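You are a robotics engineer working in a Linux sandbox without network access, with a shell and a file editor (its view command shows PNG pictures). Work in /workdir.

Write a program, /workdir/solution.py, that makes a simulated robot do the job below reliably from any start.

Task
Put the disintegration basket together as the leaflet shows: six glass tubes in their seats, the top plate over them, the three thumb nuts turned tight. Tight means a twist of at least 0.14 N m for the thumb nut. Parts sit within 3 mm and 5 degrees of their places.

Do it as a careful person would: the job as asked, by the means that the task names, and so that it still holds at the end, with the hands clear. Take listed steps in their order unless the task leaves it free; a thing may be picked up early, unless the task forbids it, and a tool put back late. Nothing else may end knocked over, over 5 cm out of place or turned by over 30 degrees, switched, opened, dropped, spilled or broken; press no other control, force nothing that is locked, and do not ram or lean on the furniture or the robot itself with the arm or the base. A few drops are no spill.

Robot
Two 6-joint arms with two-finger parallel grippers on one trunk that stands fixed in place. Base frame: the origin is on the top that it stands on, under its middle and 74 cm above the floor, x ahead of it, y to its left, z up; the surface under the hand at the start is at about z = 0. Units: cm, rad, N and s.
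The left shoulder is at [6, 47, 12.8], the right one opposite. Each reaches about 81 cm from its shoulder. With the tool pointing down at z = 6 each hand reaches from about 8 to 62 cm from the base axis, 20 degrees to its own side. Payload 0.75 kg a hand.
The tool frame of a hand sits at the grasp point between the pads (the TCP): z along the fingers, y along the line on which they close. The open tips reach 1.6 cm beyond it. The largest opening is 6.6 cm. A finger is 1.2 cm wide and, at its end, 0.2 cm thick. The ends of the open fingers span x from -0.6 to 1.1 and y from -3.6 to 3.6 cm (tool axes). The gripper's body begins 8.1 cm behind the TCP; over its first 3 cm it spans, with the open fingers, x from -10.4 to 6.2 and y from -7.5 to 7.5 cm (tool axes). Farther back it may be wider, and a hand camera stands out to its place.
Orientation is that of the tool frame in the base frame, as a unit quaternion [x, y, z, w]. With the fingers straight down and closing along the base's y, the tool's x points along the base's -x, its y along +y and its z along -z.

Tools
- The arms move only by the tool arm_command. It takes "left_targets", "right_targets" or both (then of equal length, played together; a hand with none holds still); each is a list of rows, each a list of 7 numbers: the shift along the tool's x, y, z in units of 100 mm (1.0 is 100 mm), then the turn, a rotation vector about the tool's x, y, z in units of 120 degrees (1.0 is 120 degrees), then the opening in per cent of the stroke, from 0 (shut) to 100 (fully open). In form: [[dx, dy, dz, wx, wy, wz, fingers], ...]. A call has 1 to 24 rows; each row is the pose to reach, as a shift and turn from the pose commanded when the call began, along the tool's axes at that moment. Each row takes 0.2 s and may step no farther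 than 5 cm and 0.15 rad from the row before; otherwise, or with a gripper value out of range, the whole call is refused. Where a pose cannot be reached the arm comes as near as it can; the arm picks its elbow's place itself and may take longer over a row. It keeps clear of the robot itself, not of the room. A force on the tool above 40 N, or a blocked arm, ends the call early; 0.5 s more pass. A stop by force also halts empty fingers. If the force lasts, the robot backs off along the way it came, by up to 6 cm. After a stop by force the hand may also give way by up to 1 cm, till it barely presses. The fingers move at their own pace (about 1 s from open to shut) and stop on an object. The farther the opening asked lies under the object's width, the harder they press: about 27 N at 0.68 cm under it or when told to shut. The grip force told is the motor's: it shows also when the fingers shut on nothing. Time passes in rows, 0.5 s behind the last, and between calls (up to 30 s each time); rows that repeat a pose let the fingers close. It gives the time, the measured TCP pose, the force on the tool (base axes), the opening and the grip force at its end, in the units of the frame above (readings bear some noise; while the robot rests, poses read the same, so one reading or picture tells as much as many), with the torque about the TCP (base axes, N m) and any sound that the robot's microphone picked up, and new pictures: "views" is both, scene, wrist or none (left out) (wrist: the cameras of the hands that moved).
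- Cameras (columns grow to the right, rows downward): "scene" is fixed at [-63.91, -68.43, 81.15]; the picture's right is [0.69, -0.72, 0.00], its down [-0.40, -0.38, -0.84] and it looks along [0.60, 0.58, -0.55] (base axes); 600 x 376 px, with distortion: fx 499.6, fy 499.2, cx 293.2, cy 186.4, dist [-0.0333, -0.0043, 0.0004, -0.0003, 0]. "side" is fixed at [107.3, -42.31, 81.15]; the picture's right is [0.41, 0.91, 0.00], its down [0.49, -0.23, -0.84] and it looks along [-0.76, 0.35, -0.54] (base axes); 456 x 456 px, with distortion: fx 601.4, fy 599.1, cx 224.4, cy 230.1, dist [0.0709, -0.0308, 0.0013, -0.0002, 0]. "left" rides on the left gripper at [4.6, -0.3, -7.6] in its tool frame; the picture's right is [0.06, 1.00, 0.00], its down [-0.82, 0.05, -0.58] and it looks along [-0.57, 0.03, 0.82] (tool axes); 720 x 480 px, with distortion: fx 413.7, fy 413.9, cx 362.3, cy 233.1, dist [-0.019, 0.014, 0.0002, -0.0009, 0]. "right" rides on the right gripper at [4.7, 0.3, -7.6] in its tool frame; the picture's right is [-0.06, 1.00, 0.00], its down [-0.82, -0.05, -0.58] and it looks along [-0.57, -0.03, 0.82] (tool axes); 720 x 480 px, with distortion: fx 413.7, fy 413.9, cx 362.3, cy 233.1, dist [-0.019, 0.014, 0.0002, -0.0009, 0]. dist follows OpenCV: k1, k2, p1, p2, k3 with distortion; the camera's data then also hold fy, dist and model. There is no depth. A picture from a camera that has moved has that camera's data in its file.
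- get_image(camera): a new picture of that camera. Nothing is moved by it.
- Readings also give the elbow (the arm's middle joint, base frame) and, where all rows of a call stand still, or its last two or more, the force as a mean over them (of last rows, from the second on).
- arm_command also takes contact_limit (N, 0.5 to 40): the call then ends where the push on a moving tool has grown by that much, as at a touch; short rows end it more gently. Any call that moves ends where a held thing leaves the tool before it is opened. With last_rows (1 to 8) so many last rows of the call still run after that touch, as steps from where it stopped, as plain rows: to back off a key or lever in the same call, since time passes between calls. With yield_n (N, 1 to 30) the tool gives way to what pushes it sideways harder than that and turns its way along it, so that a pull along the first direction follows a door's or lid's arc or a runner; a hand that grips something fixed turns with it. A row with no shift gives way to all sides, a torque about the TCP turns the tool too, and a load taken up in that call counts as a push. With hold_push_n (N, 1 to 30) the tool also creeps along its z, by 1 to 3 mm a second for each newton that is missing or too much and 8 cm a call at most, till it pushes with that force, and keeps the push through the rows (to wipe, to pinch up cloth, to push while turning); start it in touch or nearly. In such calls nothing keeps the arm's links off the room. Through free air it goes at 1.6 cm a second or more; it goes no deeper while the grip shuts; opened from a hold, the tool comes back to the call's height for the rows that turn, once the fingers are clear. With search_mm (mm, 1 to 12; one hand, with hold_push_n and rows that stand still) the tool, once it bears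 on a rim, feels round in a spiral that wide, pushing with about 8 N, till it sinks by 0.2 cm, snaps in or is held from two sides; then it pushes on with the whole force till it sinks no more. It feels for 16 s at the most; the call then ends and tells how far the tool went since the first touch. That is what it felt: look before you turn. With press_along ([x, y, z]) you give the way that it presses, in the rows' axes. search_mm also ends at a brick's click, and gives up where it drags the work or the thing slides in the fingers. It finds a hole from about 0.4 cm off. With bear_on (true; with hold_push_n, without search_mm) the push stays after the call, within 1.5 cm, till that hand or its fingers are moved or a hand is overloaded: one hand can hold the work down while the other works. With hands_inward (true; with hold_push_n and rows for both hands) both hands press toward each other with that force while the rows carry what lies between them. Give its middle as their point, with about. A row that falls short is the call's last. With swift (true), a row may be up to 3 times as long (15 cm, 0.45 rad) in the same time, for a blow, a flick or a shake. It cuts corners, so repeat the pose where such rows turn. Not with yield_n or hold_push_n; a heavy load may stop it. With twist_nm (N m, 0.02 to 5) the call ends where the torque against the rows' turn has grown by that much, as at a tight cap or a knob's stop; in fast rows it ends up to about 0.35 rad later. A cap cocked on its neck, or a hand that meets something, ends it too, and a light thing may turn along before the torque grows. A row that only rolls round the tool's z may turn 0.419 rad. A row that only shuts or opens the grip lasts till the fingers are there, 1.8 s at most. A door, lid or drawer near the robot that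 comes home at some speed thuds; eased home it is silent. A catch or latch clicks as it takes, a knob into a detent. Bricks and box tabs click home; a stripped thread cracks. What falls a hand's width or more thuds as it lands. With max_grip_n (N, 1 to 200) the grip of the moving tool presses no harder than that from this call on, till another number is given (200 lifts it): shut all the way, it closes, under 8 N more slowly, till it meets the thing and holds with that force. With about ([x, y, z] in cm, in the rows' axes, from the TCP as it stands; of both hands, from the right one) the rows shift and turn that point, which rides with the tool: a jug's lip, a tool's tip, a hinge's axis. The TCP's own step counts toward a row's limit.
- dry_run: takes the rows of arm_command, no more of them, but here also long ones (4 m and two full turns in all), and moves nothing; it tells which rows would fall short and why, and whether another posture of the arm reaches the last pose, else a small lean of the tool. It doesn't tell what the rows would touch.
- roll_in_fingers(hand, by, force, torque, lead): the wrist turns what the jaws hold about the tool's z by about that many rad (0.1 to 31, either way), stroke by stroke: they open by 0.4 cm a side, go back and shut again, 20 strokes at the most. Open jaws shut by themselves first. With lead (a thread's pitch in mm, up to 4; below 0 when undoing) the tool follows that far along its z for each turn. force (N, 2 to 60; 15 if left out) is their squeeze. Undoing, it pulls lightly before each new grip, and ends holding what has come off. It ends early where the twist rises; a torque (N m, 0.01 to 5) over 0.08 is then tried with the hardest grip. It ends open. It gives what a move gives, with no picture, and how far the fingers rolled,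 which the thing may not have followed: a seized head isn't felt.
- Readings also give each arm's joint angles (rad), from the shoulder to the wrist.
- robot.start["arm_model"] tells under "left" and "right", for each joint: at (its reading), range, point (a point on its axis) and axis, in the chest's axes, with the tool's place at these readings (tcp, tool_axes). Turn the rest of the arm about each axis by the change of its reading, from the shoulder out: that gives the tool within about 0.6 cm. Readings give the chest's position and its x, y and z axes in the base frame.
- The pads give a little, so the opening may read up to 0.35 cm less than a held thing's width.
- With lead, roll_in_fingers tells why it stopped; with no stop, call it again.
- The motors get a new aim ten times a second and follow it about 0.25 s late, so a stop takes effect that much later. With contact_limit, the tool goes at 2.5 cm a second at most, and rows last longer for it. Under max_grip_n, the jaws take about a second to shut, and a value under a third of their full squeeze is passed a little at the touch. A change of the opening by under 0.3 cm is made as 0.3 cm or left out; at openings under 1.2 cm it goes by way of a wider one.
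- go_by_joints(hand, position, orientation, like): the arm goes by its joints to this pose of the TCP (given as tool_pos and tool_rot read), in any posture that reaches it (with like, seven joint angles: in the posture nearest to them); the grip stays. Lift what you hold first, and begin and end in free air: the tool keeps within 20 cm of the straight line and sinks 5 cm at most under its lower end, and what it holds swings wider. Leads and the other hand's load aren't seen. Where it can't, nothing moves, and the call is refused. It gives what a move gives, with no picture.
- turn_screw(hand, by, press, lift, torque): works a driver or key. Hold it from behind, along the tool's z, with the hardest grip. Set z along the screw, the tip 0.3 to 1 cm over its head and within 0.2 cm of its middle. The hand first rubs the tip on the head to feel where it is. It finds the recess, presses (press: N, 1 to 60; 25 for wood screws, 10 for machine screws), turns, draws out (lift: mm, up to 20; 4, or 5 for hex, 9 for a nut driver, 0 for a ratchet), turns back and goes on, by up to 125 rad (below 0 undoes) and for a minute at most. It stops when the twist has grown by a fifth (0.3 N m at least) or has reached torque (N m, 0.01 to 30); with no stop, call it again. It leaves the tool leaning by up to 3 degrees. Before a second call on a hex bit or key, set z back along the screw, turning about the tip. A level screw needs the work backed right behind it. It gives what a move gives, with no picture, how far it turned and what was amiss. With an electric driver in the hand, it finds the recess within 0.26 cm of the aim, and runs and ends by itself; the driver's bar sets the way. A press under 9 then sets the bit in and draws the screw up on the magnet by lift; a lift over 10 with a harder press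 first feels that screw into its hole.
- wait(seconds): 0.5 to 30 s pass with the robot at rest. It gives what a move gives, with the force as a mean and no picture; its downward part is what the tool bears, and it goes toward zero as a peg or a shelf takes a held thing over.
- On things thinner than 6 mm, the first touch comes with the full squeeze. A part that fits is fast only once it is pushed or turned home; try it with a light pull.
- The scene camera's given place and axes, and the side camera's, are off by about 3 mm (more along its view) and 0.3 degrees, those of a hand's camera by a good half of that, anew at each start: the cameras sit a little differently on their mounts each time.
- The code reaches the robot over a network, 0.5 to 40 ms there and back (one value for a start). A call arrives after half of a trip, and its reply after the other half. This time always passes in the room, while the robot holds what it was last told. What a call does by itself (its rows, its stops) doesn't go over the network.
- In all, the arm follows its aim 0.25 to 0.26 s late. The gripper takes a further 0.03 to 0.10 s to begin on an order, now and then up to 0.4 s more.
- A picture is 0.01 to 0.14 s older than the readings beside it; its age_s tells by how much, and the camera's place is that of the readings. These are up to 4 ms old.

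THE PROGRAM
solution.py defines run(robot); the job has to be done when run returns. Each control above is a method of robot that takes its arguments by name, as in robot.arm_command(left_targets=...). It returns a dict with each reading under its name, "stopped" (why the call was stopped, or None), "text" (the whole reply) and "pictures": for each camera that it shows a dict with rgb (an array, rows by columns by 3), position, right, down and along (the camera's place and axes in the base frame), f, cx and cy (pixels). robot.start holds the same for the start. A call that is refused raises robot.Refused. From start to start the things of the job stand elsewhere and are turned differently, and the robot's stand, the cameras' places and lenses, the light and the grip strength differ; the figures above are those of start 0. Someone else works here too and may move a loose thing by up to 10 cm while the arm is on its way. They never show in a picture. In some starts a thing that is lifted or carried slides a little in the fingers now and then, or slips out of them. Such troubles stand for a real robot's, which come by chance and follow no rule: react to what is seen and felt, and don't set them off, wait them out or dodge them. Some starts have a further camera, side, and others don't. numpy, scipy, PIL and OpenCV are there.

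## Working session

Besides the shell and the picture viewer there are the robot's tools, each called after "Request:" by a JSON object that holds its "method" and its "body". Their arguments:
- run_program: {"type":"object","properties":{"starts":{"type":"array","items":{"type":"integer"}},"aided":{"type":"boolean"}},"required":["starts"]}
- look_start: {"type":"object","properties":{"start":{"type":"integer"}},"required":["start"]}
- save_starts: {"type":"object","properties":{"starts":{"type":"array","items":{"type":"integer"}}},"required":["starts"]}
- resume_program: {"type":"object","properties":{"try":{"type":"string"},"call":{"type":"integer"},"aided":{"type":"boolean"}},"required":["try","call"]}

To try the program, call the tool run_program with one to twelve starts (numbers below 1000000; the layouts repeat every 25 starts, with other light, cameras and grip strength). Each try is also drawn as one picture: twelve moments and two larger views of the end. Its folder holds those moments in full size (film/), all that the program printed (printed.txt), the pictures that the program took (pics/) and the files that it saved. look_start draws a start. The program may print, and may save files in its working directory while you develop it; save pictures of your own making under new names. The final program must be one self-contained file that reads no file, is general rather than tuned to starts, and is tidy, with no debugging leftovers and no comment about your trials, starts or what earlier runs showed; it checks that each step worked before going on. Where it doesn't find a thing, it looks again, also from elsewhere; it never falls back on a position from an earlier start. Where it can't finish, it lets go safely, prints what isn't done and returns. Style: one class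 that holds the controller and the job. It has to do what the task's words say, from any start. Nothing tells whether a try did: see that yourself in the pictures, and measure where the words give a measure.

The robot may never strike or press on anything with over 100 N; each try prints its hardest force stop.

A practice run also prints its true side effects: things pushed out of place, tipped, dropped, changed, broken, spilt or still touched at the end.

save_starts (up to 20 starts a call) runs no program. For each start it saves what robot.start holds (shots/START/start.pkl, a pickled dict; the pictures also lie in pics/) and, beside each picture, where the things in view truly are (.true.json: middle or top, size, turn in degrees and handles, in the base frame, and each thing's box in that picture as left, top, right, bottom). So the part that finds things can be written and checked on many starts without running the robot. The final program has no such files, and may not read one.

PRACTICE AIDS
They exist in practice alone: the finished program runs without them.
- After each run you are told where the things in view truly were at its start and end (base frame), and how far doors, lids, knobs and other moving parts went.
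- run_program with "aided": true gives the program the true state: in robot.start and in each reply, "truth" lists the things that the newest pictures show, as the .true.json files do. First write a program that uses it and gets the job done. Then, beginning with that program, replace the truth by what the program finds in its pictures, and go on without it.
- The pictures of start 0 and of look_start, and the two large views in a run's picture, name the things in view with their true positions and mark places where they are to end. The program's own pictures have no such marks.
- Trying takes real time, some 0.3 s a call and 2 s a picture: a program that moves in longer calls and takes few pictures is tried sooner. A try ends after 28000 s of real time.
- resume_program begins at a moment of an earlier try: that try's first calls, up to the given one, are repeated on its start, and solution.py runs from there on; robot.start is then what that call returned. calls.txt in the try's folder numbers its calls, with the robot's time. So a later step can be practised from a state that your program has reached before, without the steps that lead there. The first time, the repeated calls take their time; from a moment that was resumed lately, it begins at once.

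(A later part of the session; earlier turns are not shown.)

```bash
cd /workdir && cat src/p4_finding.py
```

```text
# ----------------------------------------------------------------------------- finding things

TABLE_AREA = (-14, -52, 48, 52)


def grid_points(area, step, z=0.0):
    x, y = np.meshgrid(np.arange(area[0], area[2], step), np.arange(area[1], area[3], step))
    return np.stack([x, y, np.full_like(x, z)], -1).astype(np.float32)


def top_down(view, z, area, step):
    """The view's layers on a grid at level z over area = (x0, y0, x1, y1), and where the grid is seen."""
    points = apply(inv(view.pose).astype(np.float32), grid_points(area, step, z))
    pixels = to_pixels(view, points)
    return sample(prepared(view).layers, pixels), sample(view.free, pixels, 0) * (points[..., 2] > 3)


def steepness(view, points):
    """A weight that falls from 1 as the line of sight to the points leaves the vertical."""
    way = view.pose[:3, 3] - points
    return np.exp(-(way[..., 0] ** 2 + way[..., 1] ** 2) / (0.6 * np.maximum(way[..., 2], 0.1)) ** 2)


def mosaic(views, z, area, step, measure):
    """The mean over the views of a measure taken on their top-down pictures; 0 where none sees."""
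    total = weights = 0
    for view in views:
        image, seen = top_down(view, z, area, step)
        weight = cv2.erode(seen, np.ones((5, 5))) * steepness(view, grid_points(area, step, z)).astype(np.float32)
        if weight.max() > 0.1:
            total, weights = total + weight * measure(image, weight > 0.1), weights + weight
    return total / (weights + 0.03) + np.zeros(grid_points(area, step).shape[:2], np.float32)


def blur(image, sigma):
    return cv2.GaussianBlur(image, (0, 0), sigma)


def edge_field(image, seen, floor):
    """The slopes of a picture along x and y, those well over floor cut down to length 1."""
    gx, gy = (cv2.Sobel(blur(image, 1.0), cv2.CV_32F, *d) / 8 for d in ((1, 0), (0, 1)))
    scale = (seen / (np.hypot(gx, gy) + floor)).astype(np.float32)
    return gx * scale, gy * scale


def match_edges(field, E, step):
    """How well the edge model fits a top-down edge field with its origin at each cell."""
    half = int(np.abs(E[:, :2]).max() / step) + 2
    cells = np.rint(E[:, :2] / step).astype(int) + half
    merit = 0
    for axis, slope in enumerate(field):
        kernel = np.zeros((2 * half + 1,) * 2, np.float32)
        np.add.at(kernel, (cells[:, 1], cells[:, 0]), E[:, 3 + axis] * np.sign(E[:, 9]) / len(E))
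        merit = merit + cv2.filter2D(slope, -1, kernel, borderType=cv2.BORDER_CONSTANT)
    return merit


def ring_mean(image, inner, outer, step):
    r = norm(grid_points(around((0, 0), int(outer / step + 1) * step), step), axis=2)[1:, 1:]
    kernel = ((r >= inner) & (r < outer)).astype(np.float32)
    return cv2.filter2D(image, -1, kernel / kernel.sum())


def peaks(merits, area, step, spacing, least, most):
    """The strongest local maxima of a stack of top-down maps: x, y, the map's number and the value."""
    merits = np.array(merits, np.float32)
    best = merits.max(0)
    rows, columns = np.nonzero((best >= cv2.dilate(best, np.ones((2 * int(spacing / step) + 1,) * 2))) & (best > least))
    return [(area[0] + columns[i] * step, area[1] + rows[i] * step, merits[:, rows[i], columns[i]].argmax(),
             best[rows[i], columns[i]]) for i in np.argsort(-best[rows, columns])[:most]]


def turned_edges(E, yaw):
    return np.c_[(E[:, :9].reshape(-1, 3) @ turn(yaw * Z).T).reshape(-1, 9), E[:, 9:]]


def find_leaflet(views, step=0.2):
    """The pose of the dark line along the leaflet's lower edge, or None."""
    area = (14, -48, 56, 48)
    dark = mosaic(views, 0.05, area, step, lambda image, _: np.clip(
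        cv2.morphologyEx(np.log(image[..., 0] + 10), cv2.MORPH_BLACKHAT, np.ones((1, 5))), 0, 0.2))
    yaws = np.radians(np.arange(-36, 36.1, 0.75))
    along = np.arange(-LEAFLET_WIDTH / 2, LEAFLET_WIDTH / 2, step)
    half = len(along) // 2 + 4
    merits = []
    for yaw in yaws:
        kernel = np.zeros((2 * half + 1,) * 2, np.float32)
        for off, share in ((0, 1), (-0.6, -0.5), (0.6, -0.5)):
            cells = np.rint((np.outer(along, polar(yaw + np.pi / 2)) + polar(yaw, off)) / step).astype(int) + half
            np.add.at(kernel, (cells[:, 1], cells[:, 0]), share / len(along))
        merits.append(cv2.filter2D(dark, -1, kernel, borderType=cv2.BORDER_CONSTANT))
    return next((flat_pose(x, y, 0, yaws[k]) for x, y, k, _ in peaks(merits, area, step, 1, 0.05, 1)), None)


def blueness(image, seen):
    share = image[..., 2] / (image[..., 0] + 30)
    return np.clip(share - np.median(share[seen]), 0, 0.25)


def roughness(image, _):
    return np.hypot(*edge_field(np.log(image[..., 0] + 20), 1.0, 0.04))


def rectangle_edges(length, width):
    corners = [np.array([x * length, y * width, 0]) / 2 for x, y in ((1, -1), (1, 1), (-1, 1), (-1, -1), (1, -1))]
    return np.vstack([straight_edges(a, b, int(5 * norm(b - a)), unit(a + b), -1) for a, b in zip(corners, corners[1:])])


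def find_holders(views, step=0.2):
    """The two blue holders and the tube holder's pegs, as solids."""
    field = edge_field(mosaic(views, BOARD_TOP, TABLE_AREA, step, blueness), 1.0, 0.008)
    yaws = np.radians(np.arange(0, 180, 2))
    solids = []
    for size in (PLATE_HOLDER, TUBE_HOLDER):
        outline = rectangle_edges(*size)
        for x, y, k, _ in peaks([match_edges(field, turned_edges(outline, yaw), step) for yaw in yaws], TABLE_AREA, step, 5, 0.3, 1):
            place, half = flat_pose(x, y, 0, yaws[k]), np.array(size) / 2
            solids.append(block(place, (*-half, 0), (*half, BOARD_TOP)))
            if size is TUBE_HOLDER:
                area = around((x, y), 11)
                blue = ring_mean(mosaic(views, PEG_TOP, area, step, blueness), 0, 0.8, step)
                layouts = [apply(place, PEGS * side) for side in (1, -1)]
                pegs = min(layouts, key=lambda spots: sample(blue, (spots[:, :2] - area[:2]) / step).sum())
                solids += [cylinder(pose(None, peg), PEG_R, 0, PEG_TOP) for peg in pegs]
    return solids


def nut_candidates(views, area, step=0.125):
    """Places where something glinting of a nut's size lies, with their merits."""
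    rough = blur(mosaic(views, 1.4, area, step, roughness), 0.25 / step)
    disc = cv2.getStructuringElement(cv2.MORPH_ELLIPSE, (11, 11))
    merit = blur(cv2.erode(rough, disc), 2) - 0.6 * ring_mean(rough, 1.6, 2.1, step)
    return [(np.array([x, y, 0.0]), value) for x, y, _, value in peaks([merit], area, step, 1.2, 0.1, 40)]


def find_disc(view, kind, area, z=0.0, step=0.125):
    """The best fit of the frame or the top plate standing near level z within area, or None."""
    model, top = (frame_edges, FRAME_TOP) if kind == 'frame' else (plate_edges, PLATE_TOP)
    image, seen = top_down(view, z + top, area, step)
    field = edge_field(image[..., 0], seen, 1.5)
    outline = np.vstack([rim_edges(0 * Z, DISC_R, 120, -1)] + [rim_edges(polar(a, SEAT_RING), SEAT_R, 40, 1) for a in SEAT_ANGLES])
    yaws = np.radians(np.arange(0, 60, 7.5))
    best = None
    for x, y, k, _ in peaks([match_edges(field, turned_edges(outline, yaw), step) for yaw in yaws], area, step, 2.3, 0.25, 4):
        flat = fit_model([view], flat_pose(x, y, z, yaws[k]), lambda eye: (E := model(eye))[E[:, 10] < 2], (8, 6, 4, 3, 2))
        for extra in (0, np.pi / 3) if flat.score > 0.5 else ():
            fit = fit_model([view], flat.pose @ flat_pose(0, 0, 0, extra), model, (4, 3, 2, 2))
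            fit.merit = min(fit.score, fit.groups.get(2, 0))
            if fit.merit > 0.55 and fit.count > 150 and fit.pose[2, 2] > 0.93 and (not best or fit.merit > best.merit):
                best = fit
    return best


def tube_candidates(view, area, step=0.125):
    """Rough poses of standing and lying tubes that one view suggests, with their merits."""
    eye = view.pose[:3, 3]
    area = np.r_[np.maximum(area[:2], eye[:2] - 0.9 * eye[2]), np.minimum(area[2:], eye[:2] + 0.9 * eye[2])]
    if (area[2:] - area[:2]).min() < 3:
        return []
    image, seen = top_down(view, TUBE_TOP, area, step)
    ring = np.vstack([rim_edges(0 * Z, TUBE_R + 0.07, 48, -1), rim_edges(0 * Z, BORE_R - 0.07, 48, 1)])
    merit = match_edges(edge_field(image[..., 0] + 3 * image[..., 1], seen, 3.0), ring, step)
    found = [(value, flat_pose(x, y, TUBE_TOP - TUBE_L)) for x, y, _, value in peaks([merit], area, step, 1.2, 0.35, 12)]
    image, seen = top_down(view, 1.5, area, 2 * step)
    field = edge_field(image[..., 1], seen, 1.0)
    bar = rectangle_edges(TUBE_L, 2 * TUBE_R)
    yaws = np.radians(np.arange(0, 180, 7.5))
    merits = [match_edges(field, turned_edges(bar, yaw), 2 * step) for yaw in yaws]
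    return found + [(value, axis_pose((x, y, 1.5) - polar(yaws[k], TUBE_L / 2), polar(yaws[k])))
                    for x, y, k, value in peaks(merits, area, 2 * step, 1.5, 0.35, 8)]


def best_views(views, T, model, most):
    """The views that show the most of a model from the nearest."""
    def worth(view):
        M, E, _, _ = visible_edges(prepared(view), T, model)
        share = len(E) / max(len(model(inv(M)[:3, 3])), 1)
        return (share > 0.7 and M[2, 3] > 3) * share * (0.2 + steepness(view, T[:3, 3])) / norm(M[:3, 3])
    return [view for value, view in sorted(((worth(v), v) for v in views), key=lambda pair: -pair[0])[:most] if value > 0]


def fit_together(views, T, model, reaches, slack):
    """A joint fit whose score lets each view be off by the little that the arm's calibration leaves."""
    fit = fit_model(views, T, model, reaches, slack)
    each = [fit_model([view], fit.pose, model, (4, 2, 2), [0.01] * 3 + [0.08] * 3) for view in views]
    fit.scores = sorted((one.score for one in each), reverse=True)
    fit.score = np.mean(fit.scores[:3]) if each else 0.0
    return fit


def tube_axis(T, count=7):
    return apply(T, np.outer(np.linspace(0, TUBE_L, count), Z))


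def find_tubes(views, area, known=(), barred=()):
    """The poses of the loose tubes within area, other than the known ones and outside the barred solids."""
    candidates = [(value + (T[2, 2] > 0.5), T, view) for view in views for value, T in tube_candidates(view, area)]
    found = []
    for _, T, view in sorted(candidates, key=lambda c: -c[0]):
        standing = T[2, 2] > 0.5
        others = [*known, *(fit.pose for fit in found)]
        mark = apply(T, (TUBE_L if standing else TUBE_L / 2) * Z)
        scale = view.focal[0] / norm(mark - view.pose[:3, 3])
        if distances(mark[None], barred)[0] < 0.3 or any(
                norm(project(view, tube_axis(O, 15)) - project(view, mark), axis=1).min() < 0.8 * scale
                for O in others if not standing or O[2, 2] > 0.9):
            continue
        centre = pose(None, TUBE_L / 2 * Z)
        across = unit(T[:3, :3].T @ np.cross(Z, T[:3, 2]))
        tilts = [T] if standing else [T @ centre @ pose(turn(a * across)) @ inv(centre) for a in (0, 0.3, -0.3)]
        slack = [0.03, 0.03, 0.001, 1, 1, 0.5] if standing else [0.15, 0.15, 0.001, 1, 1, 1]
        fit = max((fit_model([view], start, tube_edges, (8, 5, 3, 2), slack) for start in tilts), key=lambda f: f.score)
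        if fit.score < 0.5:
            continue
        first=fit.score
        fit = fit_together(best_views(views, fit.pose, tube_edges, 4), fit.pose, tube_edges, (9, 6, 4, 3), slack)
        axis = tube_axis(fit.pose)
        fit.first=first
        LOG.append(fit)
        if fit.score > 0.6 and -0.6 < axis[:, 2].min() < 4 and all(
                norm(axis[:, None] - tube_axis(O, 15), axis=2).min() > 1.7 for O in others):
            found.append(fit)
    return found
LOG=[]


def collar_glint(views, T):
    """How much the brightness varies round the collar of a nut on its side, if that is where the collar is."""
    glints = [0.0]
    for view in views:
        eye = apply(inv(T), view.pose[:3, 3])
        E = rim_edges(0.15 * Z, COLLAR_R, 48)
        E = E[(near_side(E, eye) > 0.4) & ~behind(E, eye, 0 * Z, NUT_R + 0.1, COLLAR_H, NUT_H)]
        if len(E) > 8:
            brightness = sample(view.layers, project(view, apply(T, E[:, :3])))[:, 0]
            glints.append(np.log((np.percentile(brightness, 90) + 20) / (np.percentile(brightness, 25) + 20)))
    return max(glints)


def fit_nut(views, spot, expected=None, reach=1.0):
    """The best fit of a nut near spot, which lies on the surface that bears it, or None.

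    The nut may be upright, upside down or on its side; expected is the likely direction of its axis.
    """
    shifts = square_grid(reach, 0.07)
    fits = []
    for T in (axis_pose(spot, Z), axis_pose(spot + NUT_H * Z, -Z)):
        start = shifted(T, shifts[slide_model(views[:1], T, nut_edges, shifts).argmax()])
        fits.append(fit_together(views, start, nut_edges, (6, 4, 3, 2), [0.01, 0.01, 0.001, 0.3, 0.3, 0.3]))
    flat = fits[0] if fits[0].score > fits[1].score + 0.1 else fits[1]
    if flat.score > 0.75:
        return flat
    middle = (COLLAR_H + NUT_H) / 2
    lying = [axis_pose(spot + NUT_R * Z - polar(a, middle), polar(a)) for a in np.radians(np.arange(0, 180, 10))]
    merits = np.array([slide_model(views, T, knurl_edges, shifts) + slide_model(views, T, nut_edges, shifts) / 2 for T in lying])
    k, n = np.unravel_index(merits.argmax(), merits.shape)
    fits = [fit_together(views, shifted(lying[k], shifts[n]) @ flip, nut_edges, (5, 3, 2), [0.05, 0.05, 0.001, 0.1, 0.1, 0.1])
            for flip in (np.eye(4), pose(turn(np.pi * X), 2 * middle * Z))]
    side = max(fits, key=lambda fit: fit.score + 0.5 * collar_glint(views, fit.pose)
               + (0 if expected is None else fit.pose[:3, 2] @ expected))
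    return max((fit for fit in (flat, side) if fit.score > 0.55), key=lambda fit: fit.score, default=None)
```

```bash
cd /workdir && cat src/p5_control.py src/p6_seeing.py
```

```text
class Trouble(Exception):
    """A step did not work and has to be tried afresh."""


class BasketJob:
    """The controller of both arms, and the job."""

    def __init__(self, robot):
        self.robot = robot
        start = robot.start
        self.arms = {}
        for hand in HANDS:
            chain = make_chain(start['arm_model'][hand], np.array(start['chest position']))
            seen = make_view(start['pictures'][hand] if hand in start['pictures']
                             else robot.get_image(camera=hand)['pictures'][hand])
            self.arms[hand] = Record(
                chain=chain, q=chain.at.copy(), bias=np.zeros(6), fingers=STROKE, load=None, in_step=False,
                given_mount=inv(chain.tool) @ seen.pose, offsets=np.zeros(6), mount_error=np.zeros(6), tip_seen=None)
        self.note(start)
        for arm in self.arms.values():
            arm.aim = arm.q - SAG * gravity_load(arm.chain, arm.q)
        self.random = np.random.default_rng(0)
        self.frame = None
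        self.parts = []
        self.boards = []
        self.leaflet = leaflet_solids(flat_pose(30, 0, 0), 64)
        self.unexplored = [block(pose(), (-12, -44, 0), (38, 44, 10))]

    # ------------------------------------------------------------------------------ the arms

    def note(self, reply):
        """Take the readings of a reply."""
        for hand, arm in self.arms.items():
            q = np.array(reply[hand + '_joint angles'])[JOINTS]
            T, axes, points = forward(arm.chain, q)
            J = jacobian(T, axes, points)[3:]
            arm.q = q + J.T @ np.linalg.solve(J @ J.T + 100 * np.eye(3), reply[hand + '_tool_pos'] - T[:3, 3])
            arm.opening = reply[hand + '_opening']
            arm.force = np.array(reply[hand + '_contact_force'])
            arm.twist = -T[:3, 2] @ reply[hand + '_ft_torque']
        return reply

    def tool(self, hand, q=None):
        """The calibrated pose of the tool."""
        arm = self.arms[hand]
        return forward(arm.chain, (arm.q if q is None else q) + arm.offsets)[0]

    def mount(self, hand):
        """The calibrated pose of the hand's camera in the tool frame."""
        arm = self.arms[hand]
        return arm.given_mount @ nudge(arm.mount_error)

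    def shoulder(self, hand):
        return self.arms[hand].chain.points[1]

    def outward(self, hand, point):
        """The heading from the arm's shoulder to the point."""
        return heading(np.asarray(point)[:2] - self.shoulder(hand)[:2])

    def solve(self, hand, T, seed=None, spare=0.1):
        """Joint readings at which the tool has the pose T, with spare angle to limits and stretched joints, or None."""
        arm = self.arms[hand]
        q = posture(arm.chain, T) if seed is None else inverse(arm.chain, T, seed + arm.offsets)
        if q is None:
            return None
        q = q - arm.offsets
        low = np.maximum(arm.chain.limits[:, 0], (-9, -9, 0.2, -2.3, 0.2, -9))
        high = np.minimum(arm.chain.limits[:, 1], (9, 9, 9, 2.3, 9, 9))
        return q if (q > low + spare).all() and (q < high - spare).all() else None

    def line(self, hand, goal, step=1.0, start=None):
        """Joint readings along the straight way to goal, or None where the arm cannot follow it."""
        q = self.arms[hand].q if start is None else start
        begin = self.tool(hand, q)
        way = difference(goal, begin)
        count = int(max(norm(way[3:]) / step, norm(way[:3]) / 0.1)) + 1
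        path = []
        for k in range(1, count + 1):
            ahead = self.solve(hand, blend(begin, goal, k / count), q, 0.0)
            if ahead is None or np.abs(ahead - q).max() > 0.6:
                return None
            path.append(q := ahead)
        return path

    def sweep(self, hand, start, goal, step=3.0):
        """Joint readings along the straight way in joint space."""
        coarse = [self.tool(hand, start + s * (goal - start)) for s in np.linspace(0, 1, 7)]
        ways = np.array([difference(b, a) for a, b in zip(coarse, coarse[1:])])
        count = int(6 * max(norm(ways[:, 3:], axis=1).max() / step, norm(ways[:, :3], axis=1).max() / 0.125)) + 1
        return [start + (goal - start) * k / count for k in range(1, count + 1)]

    def resting_aim(self, hand, q):
        """The motors' aim that holds the arm at q with no friction at work."""
        arm = self.arms[hand]
        return q + arm.bias - SAG * gravity_load(arm.chain, q)

    def follow(self, hand, path, learn=True, **options):
        """Drive through a list of joint readings, leading each joint by its sag and friction."""
        arm = self.arms[hand]
        aims, q, aim = [], arm.q, arm.aim
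        sense = np.zeros(6)
        for ahead in path:
            moving = np.abs(ahead - q) > 0.0007
            sense = np.where(moving, np.sign(ahead - q), sense)
            aim = np.where(sense != 0, self.resting_aim(hand, ahead) + sense * DEAD_BAND, aim)
            aims.append(aim)
            q = np.where(moving, ahead, q)
        self.send(hand, aims + [aim], **options)
        if learn:
            arm.bias = np.clip(arm.bias + np.where(sense != 0, 0.6 * np.clip(path[-1] - arm.q, -0.03, 0.03), 0), -0.05, 0.05)

    def send(self, hand, aims, **options):
        """Send motor aims as rows of arm_command."""
        arm = self.arms[hand]
        begin = last = forward(arm.chain, arm.aim)[0]
        steps = []
        for aim in aims:
            goal = forward(arm.chain, aim)[0]
            way = difference(goal, last)
            count = int(max(norm(way[3:]) / 4.8, norm(way[:3]) / 0.145)) + 1
            steps += [blend(last, goal, k / count) for k in range(1, count + 1)]
            last = goal
        arm.aim = aims[-1]
        for first in range(0, len(steps), 24):
            moves = [inv(begin) @ T for T in steps[first:first + 24]]
            self.command(hand, [(M, arm.fingers) for M in moves], **options)
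            begin = begin @ moves[-1]

    def command(self, hand, moves, **options):
        """One call of arm_command; each move is a pose in the tool frame and an opening."""
        arm = self.arms[hand]
        rows = [[*map(float, np.r_[M[:3, 3] / 10, turn_vector(M[:3, :3]) / np.radians(120), 100 * width / STROKE])]
                for M, width in moves]
        try:
            stopped = self.note(self.robot.arm_command(**{hand + '_targets': rows}, **options))['stopped']
        except self.robot.Refused as refusal:
            stopped = str(refusal)
        if stopped:
            arm.aim, arm.in_step = arm.q.copy(), False
            raise Trouble(stopped)

    def jump(self, hand, q):
        """Go by joints to these readings; this also makes the motors' aim known exactly."""
        arm = self.arms[hand]
        aim = q - SAG * gravity_load(arm.chain, q) + np.sign(q - arm.q) * DEAD_BAND
        T = forward(arm.chain, aim)[0]
        try:
            reply = self.note(self.robot.go_by_joints(
                hand=hand, position=T[:3, 3].tolist(), orientation=Rotation.from_matrix(T[:3, :3]).as_quat().tolist(),
                like=np.insert(aim, 2, 0.0).tolist()))
        except self.robot.Refused:
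            return
        arm.in_step = not reply['stopped']
        arm.aim, arm.bias = aim if arm.in_step else arm.q.copy(), np.zeros(6)

    def move(self, hand, goal, step=1.0, **options):
        """Move the tool straight to a pose."""
        path = self.line(hand, goal, step)
        if path is None:
            raise Trouble('a pose is out of reach')
        self.follow(hand, path, **options)

    def settle(self, hand, goal, within=0.05, point=(0, 0, 0), height=0.15, tries=7):
        """Move to a pose and correct until the given point of the tool lies close to its place."""
        for _ in range(tries):
            now = self.tool(hand)
            miss = apply(goal, point) - apply(now, point)
            if norm(miss[:2]) < within and abs(miss[2]) < height and norm(difference(goal, now)[:3]) < 0.015:
                break
            self.move(hand, goal)
            within *= 1.1

    def grip(self, hand, width):
        """Set the fingers to a width, with the arm at ease so that it does not creep; gives the opening reached."""
        arm = self.arms[hand]
        self.send(hand, [self.resting_aim(hand, arm.q)])
        arm.fingers = float(np.clip(width, 0, STROKE))
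        self.command(hand, [(np.eye(4), arm.fingers)] * 3)
        return arm.opening

    # ------------------------------------------------------------------------- keeping clear

    def obstacles(self, hand, skip=()):
        """The solids that this hand has to keep clear of, leaving out its load and the parts in skip."""
        solids = [TABLE] + MAST + self.leaflet + self.unexplored + [solid for board in self.boards for solid in board]
        skip = [*skip] + [arm.load for arm in self.arms.values()]
        for part in self.parts:
            if not any(part is other for other in skip):
                solids += part_solids(part)
        for name, arm in self.arms.items():
            base = flat_pose(*self.shoulder(name)[:2], 0)
            solids += [cylinder(base, 11.0, 0, 2.5), cylinder(base, 7.5, 0, 16)]
            if name != hand:
                solids += arm_solids(arm.chain, arm.q + arm.offsets, arm.opening)
        return solids

    def skin(self, hand, opening=None, loaded=True):
        """The points of the hand and of its load, in tool axes, with the room that each needs."""
        arm = self.arms[hand]
        points = hand_points(max(arm.opening, arm.fingers) if opening is None else opening)
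        if arm.load is None or not loaded:
            return points
        carried = apply(arm.load.held, PART_SKIN[arm.load.kind])
        return np.vstack([points, np.c_[carried, np.full(len(carried), 0.4)]])

    def room(self, hand, postures, skin, solids):
        """The least spare room that hand and forearm have in these postures."""
        arm = self.arms[hand]
        points, needs = [], []
        for q in postures:
            T, _, joints = forward(arm.chain, q + arm.offsets)
            points += [apply(T, skin[:, :3]), np.linspace(joints[2], joints[4], 8)]
            needs += [skin[:, 3], np.full(8, 5.0)]
        return (distances(np.vstack(points), solids) - np.concatenate(needs)).min()

    def route(self, hand, goal):
        """A clear way to the posture goal as a list of joint readings, or None."""
        start = self.arms[hand].q
        skin, solids = self.skin(hand), self.obstacles(hand)
        ends = [min(0.5, self.room(hand, [q], skin, solids) - 0.1) for q in (start, goal)]

        def raised(q, height):
            T = self.tool(hand, q)
            inward = polar(self.outward(hand, T[:3, 3]), -1.0)
            tries = (self.solve(hand, shifted(T, height * (Z + back * inward)), q) for back in (0, 0.4, 0.8))
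            return next((found for found in tries if found is not None), None)

        def detours():
            yield []
            for height in (4, 8, 13):
                first, last = raised(start, height), raised(goal, height)
                yield from ([first], [last], [first, last])
            home = self.home(hand)
            yield from ([home], [raised(start, 6), home], [home, raised(goal, 6)], [raised(start, 8), home, raised(goal, 8)])
            for _ in range(25):
                middle = (start + goal + home) / 3 + self.random.normal(0, (0.3, 0.2, 0.2, 0.4, 0.2, 0.8))
                yield [raised(start, 5), self.solve(hand, self.tool(hand, middle), middle), raised(goal, 5)]

        for vias in detours():
            if any(via is None for via in vias):
                continue
            stops = [start, *vias, goal]
            legs = list(zip(stops, stops[1:]))
            needs = [min([0.5] + ends[:1] * (a is start) + ends[1:] * (b is goal)) for a, b in legs]
            if all(self.room(hand, self.sweep(hand, a, b, 1.5), skin, solids) >= need for (a, b), need in zip(legs, needs)):
                return [q for a, b in legs for q in self.sweep(hand, a, b) + [b]][:-1]
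        return None

    def travel(self, hand, goal, opening=None):
        """Go to a posture round all that is known to stand in the way."""
        arm = self.arms[hand]
        if opening is not None:
            arm.fingers = opening
        path = None if goal is None else self.route(hand, goal)
        if path is None:
            raise Trouble('there is no clear way for the arm')
        self.follow(hand, path)
        if not arm.in_step and self.room(hand, [goal], self.skin(hand), self.obstacles(hand)) > 1.0:
            self.jump(hand, goal)

    def home(self, hand):
        """The posture in which the arm waits, high over its own side."""
        shoulder = self.shoulder(hand)
        way = -np.sign(shoulder[1]) * 0.75
        return self.solve(hand, pose(downward(way), (*(shoulder + polar(way, 19))[:2], 27)))

    def park(self, hand):
        if np.abs(self.arms[hand].q - self.home(hand)).max() > 0.15:
            self.travel(hand, self.home(hand))

    def effort(self, hand, q):
        """How far the posture is from the present one and from easy ones."""
        return (0.3 * norm(q - self.arms[hand].q) + 0.3 * abs(q[3]) + 0.15 * abs(q[5])
                + 3 * max(0.6 - q[2], 0) + 3 * max(0.7 - q[4], 0))

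    # -------------------------------------------------------------------------------- looking

    def look(self, hand):
        """A new picture of the hand's camera, with the calibrated pose of the camera."""
        arm = self.arms[hand]
        view = make_view(self.robot.get_image(camera=hand)['pictures'][hand])
        q = inverse(arm.chain, view.pose @ inv(arm.given_mount), arm.q)
        if q is not None:
            arm.q = q
        view.hand, view.q, view.opening = hand, arm.q.copy(), arm.opening
        return self.place_view(view)

    def place_view(self, view):
        view.mount = self.mount(view.hand)
        view.tool = self.tool(view.hand, view.q)
        view.pose = view.tool @ view.mount
        return view

    def viewpoint(self, hand, target, distance, yaw, pitch=0.0, angle=0.42):
        """The tool pose that shows target at this distance, angle away from the tool's z."""
        R = downward(yaw, pitch)
        sight = R @ (-np.sin(angle), 0, np.cos(angle))
        return pose(R, np.asarray(target) - distance * sight - R @ self.mount(hand)[:3, 3])

    def observe(self, hand, target, distance, swing=0.0, pitch=0.0, angle=0.42, opening=STROKE):
        """Take a picture of target from as near to the wished viewpoint as there is room; None if there is none."""
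        arm = self.arms[hand]
        opening = None if arm.load else opening
        skin, solids = self.skin(hand, opening), self.obstacles(hand)
        changes = itertools.product((0, 0.5, -0.5, 1.0, -1.0, 1.6, -1.6, 2.4, -2.4), (0, -0.2, 0.2, -0.4, 0.4, -0.65), (0, 3, 7))
        for turned, tipped, farther in sorted(changes, key=lambda c: abs(c[0]) + 2 * abs(c[1]) + 0.25 * c[2]):
            yaw = self.outward(hand, target) + swing + turned
            q = self.solve(hand, self.viewpoint(hand, target, distance + farther, yaw, pitch + tipped, angle), spare=0.15)
            if q is not None and self.room(hand, [q], skin, solids) > 0.7:
                self.travel(hand, q, opening)
                return self.look(hand)
        return None

    # --------------------------------------------------------------------------- calibration

    def calibrate(self):
        """Calibrate both arms on pictures of the frame, again if it has moved meanwhile."""
        for attempt in range(3):
            sightings = []
            for hand in HANDS:
                sightings += self.sight_frame(hand, sightings, 0.25 * attempt)
                self.park(hand)
            place, misfit = self.adjust_arms(sightings)
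            if misfit < 1.3:
                break
        self.frame = Record(kind='frame', pose=place)
        self.parts.append(self.frame)

    def sight_frame(self, hand, earlier, swing):
        """Fitted pictures of the frame from all round."""
        side = np.sign(self.shoulder(hand)[1])
        views, sightings = [], []
        guess = earlier[-1].pose if earlier else None
        for spot in ((20, 0, 1), (20, 8 * side, 1), (20, -8 * side, 1), (12, 0, 1), (28, 0, 1)):
            view = self.observe(hand, spot if guess is None else guess[:3, 3], 30, swing, 0.1)
            fit = view and find_disc(view, 'frame', (2, -24, 40, 24))
            if fit:
                break
        else:
            raise Trouble('the basket frame was not found')
        guess = fit.pose if guess is None else guess
        for turned, pitch, distance in ((0, 0, 23), (1.2, 0, 22), (0.6, -0.35, 24), (0, 0.3, 21), (-0.6, -0.35, 24),
                                        (-1.3, 0, 22), (0, -0.45, 27), (None, 0, 0)):
            if fit:
                thirds = round(wrap(heading(guess[:3, 0]) - heading(fit.pose[:3, 0])) / (2 * np.pi / 3))
                fit = fit_model([view], fit.pose @ flat_pose(0, 0, 0, thirds * 2 * np.pi / 3), frame_edges, (2, 2))
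                spread = inv(fit.information) + np.diag([0.0015] * 3 + [0.03] * 3) ** 2
                sightings.append(Record(hand=hand, q=view.q, pose=fit.pose, seen=inv(view.pose) @ fit.pose,
                                        weight=np.linalg.cholesky(inv(spread)).T))
                views.append(view)
            if turned is not None:
                centre = sightings[-1].pose[:3, 3] * (1, 1, 0) + Z
                view = self.observe(hand, centre, distance, side * turned + swing, pitch, 0.45)
                fit = view and find_disc(view, 'frame', around(centre, 9))
        self.arms[hand].tip_seen = see_fingertips(views)
        return sightings

    def adjust_arms(self, sightings):
        """Find each arm's joint offsets and camera mount that make all sightings agree; gives the frame's pose."""
        guess = sightings[-1].pose
        spread = np.array([0.04, 0.015, 0.015, 0.06, 0.03, 0.05] + [0.003] * 3 + [0.15] * 3)

        def place(x):
            return flat_pose(guess[0, 3] + x[24], guess[1, 3] + x[25], 0.1, heading(guess[:3, 0]) + x[26])

        def misfit(x):
            out = []
            for k, (hand, arm) in enumerate(self.arms.items()):
                errors = x[12 * k:12 * k + 12]
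                mount = arm.given_mount @ nudge(errors[6:])
                for s in sightings:
                    if s.hand == hand:
                        seen = forward(arm.chain, s.q + errors[:6])[0] @ mount @ s.seen
                        out.append(s.weight @ difference(inv(seen) @ place(x), np.eye(4)))
                out.append(errors / spread)
                if arm.tip_seen is not None:
                    out.append((apply(mount, arm.tip_seen) - (PAD_X, 0, TIP)) / 0.01)
            return np.concatenate(out)

        scale = np.r_[spread, spread, 1, 1, 0.05]
        x = least_squares(misfit, np.zeros(27), x_scale=scale, max_nfev=5).x
        result = least_squares(misfit, x, x_scale=scale, loss='soft_l1', f_scale=2.0, max_nfev=5)
        for k, arm in enumerate(self.arms.values()):
            arm.offsets, arm.mount_error = result.x[12 * k:12 * k + 6], result.x[12 * k + 6:12 * k + 12]
        return place(result.x), np.sqrt(np.mean(result.fun ** 2))
```

```bash
cd /workdir && cat dev/harness.py dev/exp10.py dev/lay.py dev/mont.py dev/build.sh dev/use.sh; cat /tmp/fork.py
```

```text
import pickle, time, os
import numpy as np
class Proxy:
    """logs every call; pictures are not kept (they lie in pics/)"""
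    def __init__(s,robot,name='log.pkl'):
        s.r=robot; s.start=robot.start; s.Refused=robot.Refused; s.n=0; s.f=open(name,'wb'); s.truth=robot.start.get('truth'); s.t0=time.time(); s.clock=0
        s.put(('start',{},s.slim(robot.start)))
    def slim(s,r):
        r=dict(r)
        if 'pictures' in r: r['pictures']={c:{k:v for k,v in p.items() if k!='rgb'} for c,p in r['pictures'].items()}
        return r
    def put(s,x): pickle.dump(x,s.f); s.f.flush()
    def __getattr__(s,name):
        def call(**k):
            try: r=getattr(s.r,name)(**k)
            except s.Refused as e:
                s.put((name,k,dict(refused=str(e)))); raise
            s.n+=1; s.put((name,k,s.slim(r))); s.clock=r.get('clock',s.clock)
            if r.get('truth'): s.truth=r['truth']
            return r
        return call
def load(f):
    out=[]
    with open(f,'rb') as h:
        while True:
            try: out.append(pickle.load(h))
            except EOFError: return out
def slimview(v):
    import copy
    v=copy.copy(v)
    for a in ('layers','free','slopes'):
        if hasattr(v,a): delattr(v,a)
    return v
def save(j,R,tag,**extra):
    d={k:v for k,v in j.__dict__.items() if k!='robot'}
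    pickle.dump((d,extra),open(f'ck_{tag}.pkl','wb')); print('checkpoint',tag,'call',R.n)
def restore(cls,R,path):
    j=cls.__new__(cls); d,extra=pickle.load(open(path,'rb')); j.__dict__.update(d); j.robot=R
    return j,extra
def overlay(v,T,model,im=None):
    import main,cv2
    im=v.rgb[:,:,::-1].copy() if im is None else im
    M,E,px,n=main.visible_edges(main.prepared(v),T,model)
    if len(E):
        off,ok=main.search_edges(v,px,n,E[:,9],3)
        for p,g in zip(px,ok&(abs(off)<1+.5*(abs(E[:,9])>1))): im[int(round(p[1])),int(round(p[0]))]=(0,255,0) if g else (0,0,255)
    return im
def pack(v):
    import cv2
    v=slimview(v); v.png=cv2.imencode('.png',v.rgb)[1]; del v.rgb; return v
def unpack(v):
    import cv2
    if not hasattr(v,'rgb'): v.rgb=cv2.imdecode(v.png,1)
    return v
def true_pose(t):
    """pose of a part from its truth record (axis direction unknown for tilted ones)"""
    import main
    c=np.array(t['centre']); h={'basket tube':3.9,'thumb nut':.6,'basket top plate':2.35,'basket frame':4.6}[t['name']]
    R=main.turn(np.radians(t['yaw'])*main.Z)
    return main.pose(R,c-h*main.Z)
def true_foot(L):
    import main
    t=[t for t in L if 'leaf' in t['name']][0]; y=np.radians(t['yaw']+90); c=np.array(t['centre'])*(1,1,0)
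    return main.flat_pose(*(c-9.65*main.polar(y)),y)
DATA={s:f'/workdir/runs/017_start{s}' for s in (0,6,15,17)}; DATA.update({s:f'/workdir/runs/018_start{s}' for s in (1,4,10,14,21,22,23,24)})
def views(s,tags=('cal','survey')):
    V=pickle.load(open(DATA[s]+'/views.pkl','rb'))
    return [unpack(v) for v in V if (v.tag if isinstance(v.tag,str) else v.tag[0]) in tags]
def shift(s):
    import lay
    d,_=pickle.load(open(DATA[s]+'/ck_cal.pkl','rb'))
    return np.r_[d['frame'].pose[:2,3]-[t['centre'] for t in lay.layout(s) if t['name']=='basket frame'][0][:2],0]
from main import *
from harness import *
import lay,re,os,time
np.set_printoptions(precision=2,suppress=True,linewidth=200)
def run(robot):
    R=Proxy(robot); j=BasketJob(R); s=int(re.findall(r'start(\d+)',os.getcwd())[0]); L=lay.layout(s); V=[]
    look=j.look
    def logged(h):
        v=look(h); v.tag=j.tag; V.append(v); return v
    j.look=logged; j.tag='cal'
    for h in HANDS: j.travel(h,j.home(h),STROKE)
    j.calibrate(); del j.look; save(j,R,'cal'); j.look=logged
    F=[t for t in L if t['name']=='basket frame'][0]
    print('err',j.frame.pose[:2,3]-F['centre'][:2],len(V),[a.tip_seen is not None for a in j.arms.values()],R.n)
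    for h,sg in (('left',1),('right',-1)):
        j.tag='survey'
        for x,y,sw in ((26,13,0),(29,25,0),(27,38,0),(18,24,1.4),(15,33,0),(2,32,0),(0,21,0),(12,14,0)):
            if j.observe(h,(x,y*sg,2),32,sw*sg,0.15) is None: print('no view',h,x,y)
        for t in L:
            c=np.array(t['centre'])
            if c[1]*sg<0: continue
            j.unexplored=[block(pose(),(-12,-44,0),(38,44,9 if sg>0 else 5.8))]; j.leaflet=leaflet_solids(true_foot(L))
            j.tag=('close',t)
            if t['name']=='basket tube' and t['tilt']>0: j.observe(h,c,20,0,0.1); j.observe(h,c,20,0.6,-0.45)
            if t['name']=='thumb nut':
                j.observe(h,c,16,0,0,0.35)
                if t['tilt']>0: j.observe(h,c,16,1.3,0,0.35); j.observe(h,c,16,-0.6,-0.4,0.35)
        j.park(h)
    pickle.dump([pack(j.place_view(v)) for v in V],open('views.pkl','wb'))
import json,glob,pickle,numpy as np
def layout(s):
    th={}
    for f in glob.glob(f'/workdir/shots/{s%25}/pics/*.true.json'):
        for t in json.load(open(f))['things']: th[(t['name'],tuple(t['centre']))]=t
    return [th[k] for k in sorted(th)]
if __name__=='__main__':
  for s in range(25):
    L=layout(s); f=lambda t:'(%.0f,%.0f,%.1f%s)'%(*t['centre'],'' if t['tilt']==0 else ' t%d'%t['tilt'])
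    g=lambda n:' '.join(f(t) for t in L if t['name']==n)
    print(s,'F',g('basket frame'),'P',g('basket top plate'),'N',g('thumb nut'),'| T',g('basket tube'),'| L',[(round(t['centre'][0]),round(t['centre'][1]),round(t['yaw'])) for t in L if 'leaf' in t['name']])
  print(set(t['name'] for s in range(25) for t in layout(s)))
  print([t for t in layout(6) if t['name']=='thumb nut'])
import sys,cv2,numpy as np
def mont(files,out,cols=2,scale=1.0,crop=None,label=True):
    ims=[]
    for f in files:
        im=cv2.imread(f) if isinstance(f,str) else f
        if crop: im=im[crop[1]:crop[3],crop[0]:crop[2]]
        im=cv2.resize(im,None,fx=scale,fy=scale,interpolation=cv2.INTER_CUBIC if scale>1 else cv2.INTER_AREA)
        if label and isinstance(f,str): cv2.putText(im,f[-34:],(4,14),0,0.45,(0,255,255),1)
        ims.append(im)
    h=max(i.shape[0] for i in ims);w=max(i.shape[1] for i in ims)
    rows=(len(ims)+cols-1)//cols
    M=np.zeros((rows*h,cols*w,3),np.uint8)
    for k,i in enumerate(ims): M[k//cols*h:k//cols*h+i.shape[0],k%cols*w:k%cols*w+i.shape[1]]=i
    cv2.imwrite(out,M)
if __name__=='__main__':
    mont(sys.argv[4:],sys.argv[1],int(sys.argv[2]),float(sys.argv[3]))
#!/bin/bash
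cd /workdir; cat src/p*.py > dev/main.py; python3 -c "import ast;ast.parse(open('dev/main.py').read())"
#!/bin/bash
cd /workdir; dev/build.sh; printf "import sys; sys.path.insert(0,'/workdir/dev')\nfrom $1 import run\n" > solution.py
import sys; sys.path.insert(0,'/workdir/dev')
from main import *
from harness import *
np.set_printoptions(precision=2,suppress=True,linewidth=200)
j,_=restore(BasketJob,None,DATA[4]+'/ck_cal.pkl'); j.unexplored=[]; j.leaflet=leaflet_solids(flat_pose(29.5,0,0)); j.boards=[block(pose(),(8,10,0),(27,36,2)),block(pose(),(8,-36,0),(27,-10,.8))]
for a in j.arms.values(): a.offsets*=0
L,R=j.arms['left'],j.arms['right']
for c in ((19,1),(15,2),(22,-1)):
  res=[]
  for tilt in (-88,-80,-72,60,68):
    for hd in range(-150,0,10):
      for dn in (-30,0,30):
        nd=np.radians(hd+dn); F=flat_pose(*c,0,nd-np.pi/2); P=shifted(F,SHOULDER*Z)
        j.parts=[Record(kind='frame',pose=F),pl:=Record(kind='plate',pose=P)]+[Record(kind='nut',pose=P@pose(None,polar(a,POST_RING,PLATE_TOP))) for a in POST_ANGLES[1:]]
        t=np.radians(tilt); Rr=downward(np.radians(hd)+(np.pi if t<0 else 0),-t) if t>0 else downward(np.radians(hd),-t)
        if t>0: Rr=downward(np.radians(hd)+np.pi,t)
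        else: Rr=downward(np.radians(hd),t)
        T=pose(Rr,apply(P,(STEM_TOP-.9)*Z))@pose(None,(-PAD_X,0,-.7))
        q=j.solve('left',T)
        if q is None: continue
        R.q=j.home('right'); pl.pose=shifted(P,-(STEM_TOP-PLATE_TOP)*Z*0); so=j.obstacles('left',[pl])+[cylinder(P,DISC_R,0,PLATE_TOP)]
        rm=j.room('left',[q],j.skin('left',1.5),so)
        if rm<0: continue
        L.q=q; L.opening=1.5; so=j.obstacles('right'); n=apply(P,polar(POST_ANGLES[0],POST_RING,PLATE_TOP+.5+TIP)); ok=[]
        q0=j.solve('right',pose(downward(j.outward('right',n)),n))
        if q0 is None: continue
        for r in np.arange(-2.9,2.91,.2):
            qq=q0.copy(); qq[5]=r; ok.append(j.room('right',[qq],j.skin('right',2.7),so)>-.05)
        s=''.join('#' if o else '.' for o in ok); res.append((max(map(len,s.split('.'))),tilt,hd,dn,round(rm,1),q[2:5],s,T[:3,0][2].round(1)))
  print(c,len(res))
  for r in sorted(res,key=lambda r:-r[0]-r[4])[:12]: print('  ',*r)
```

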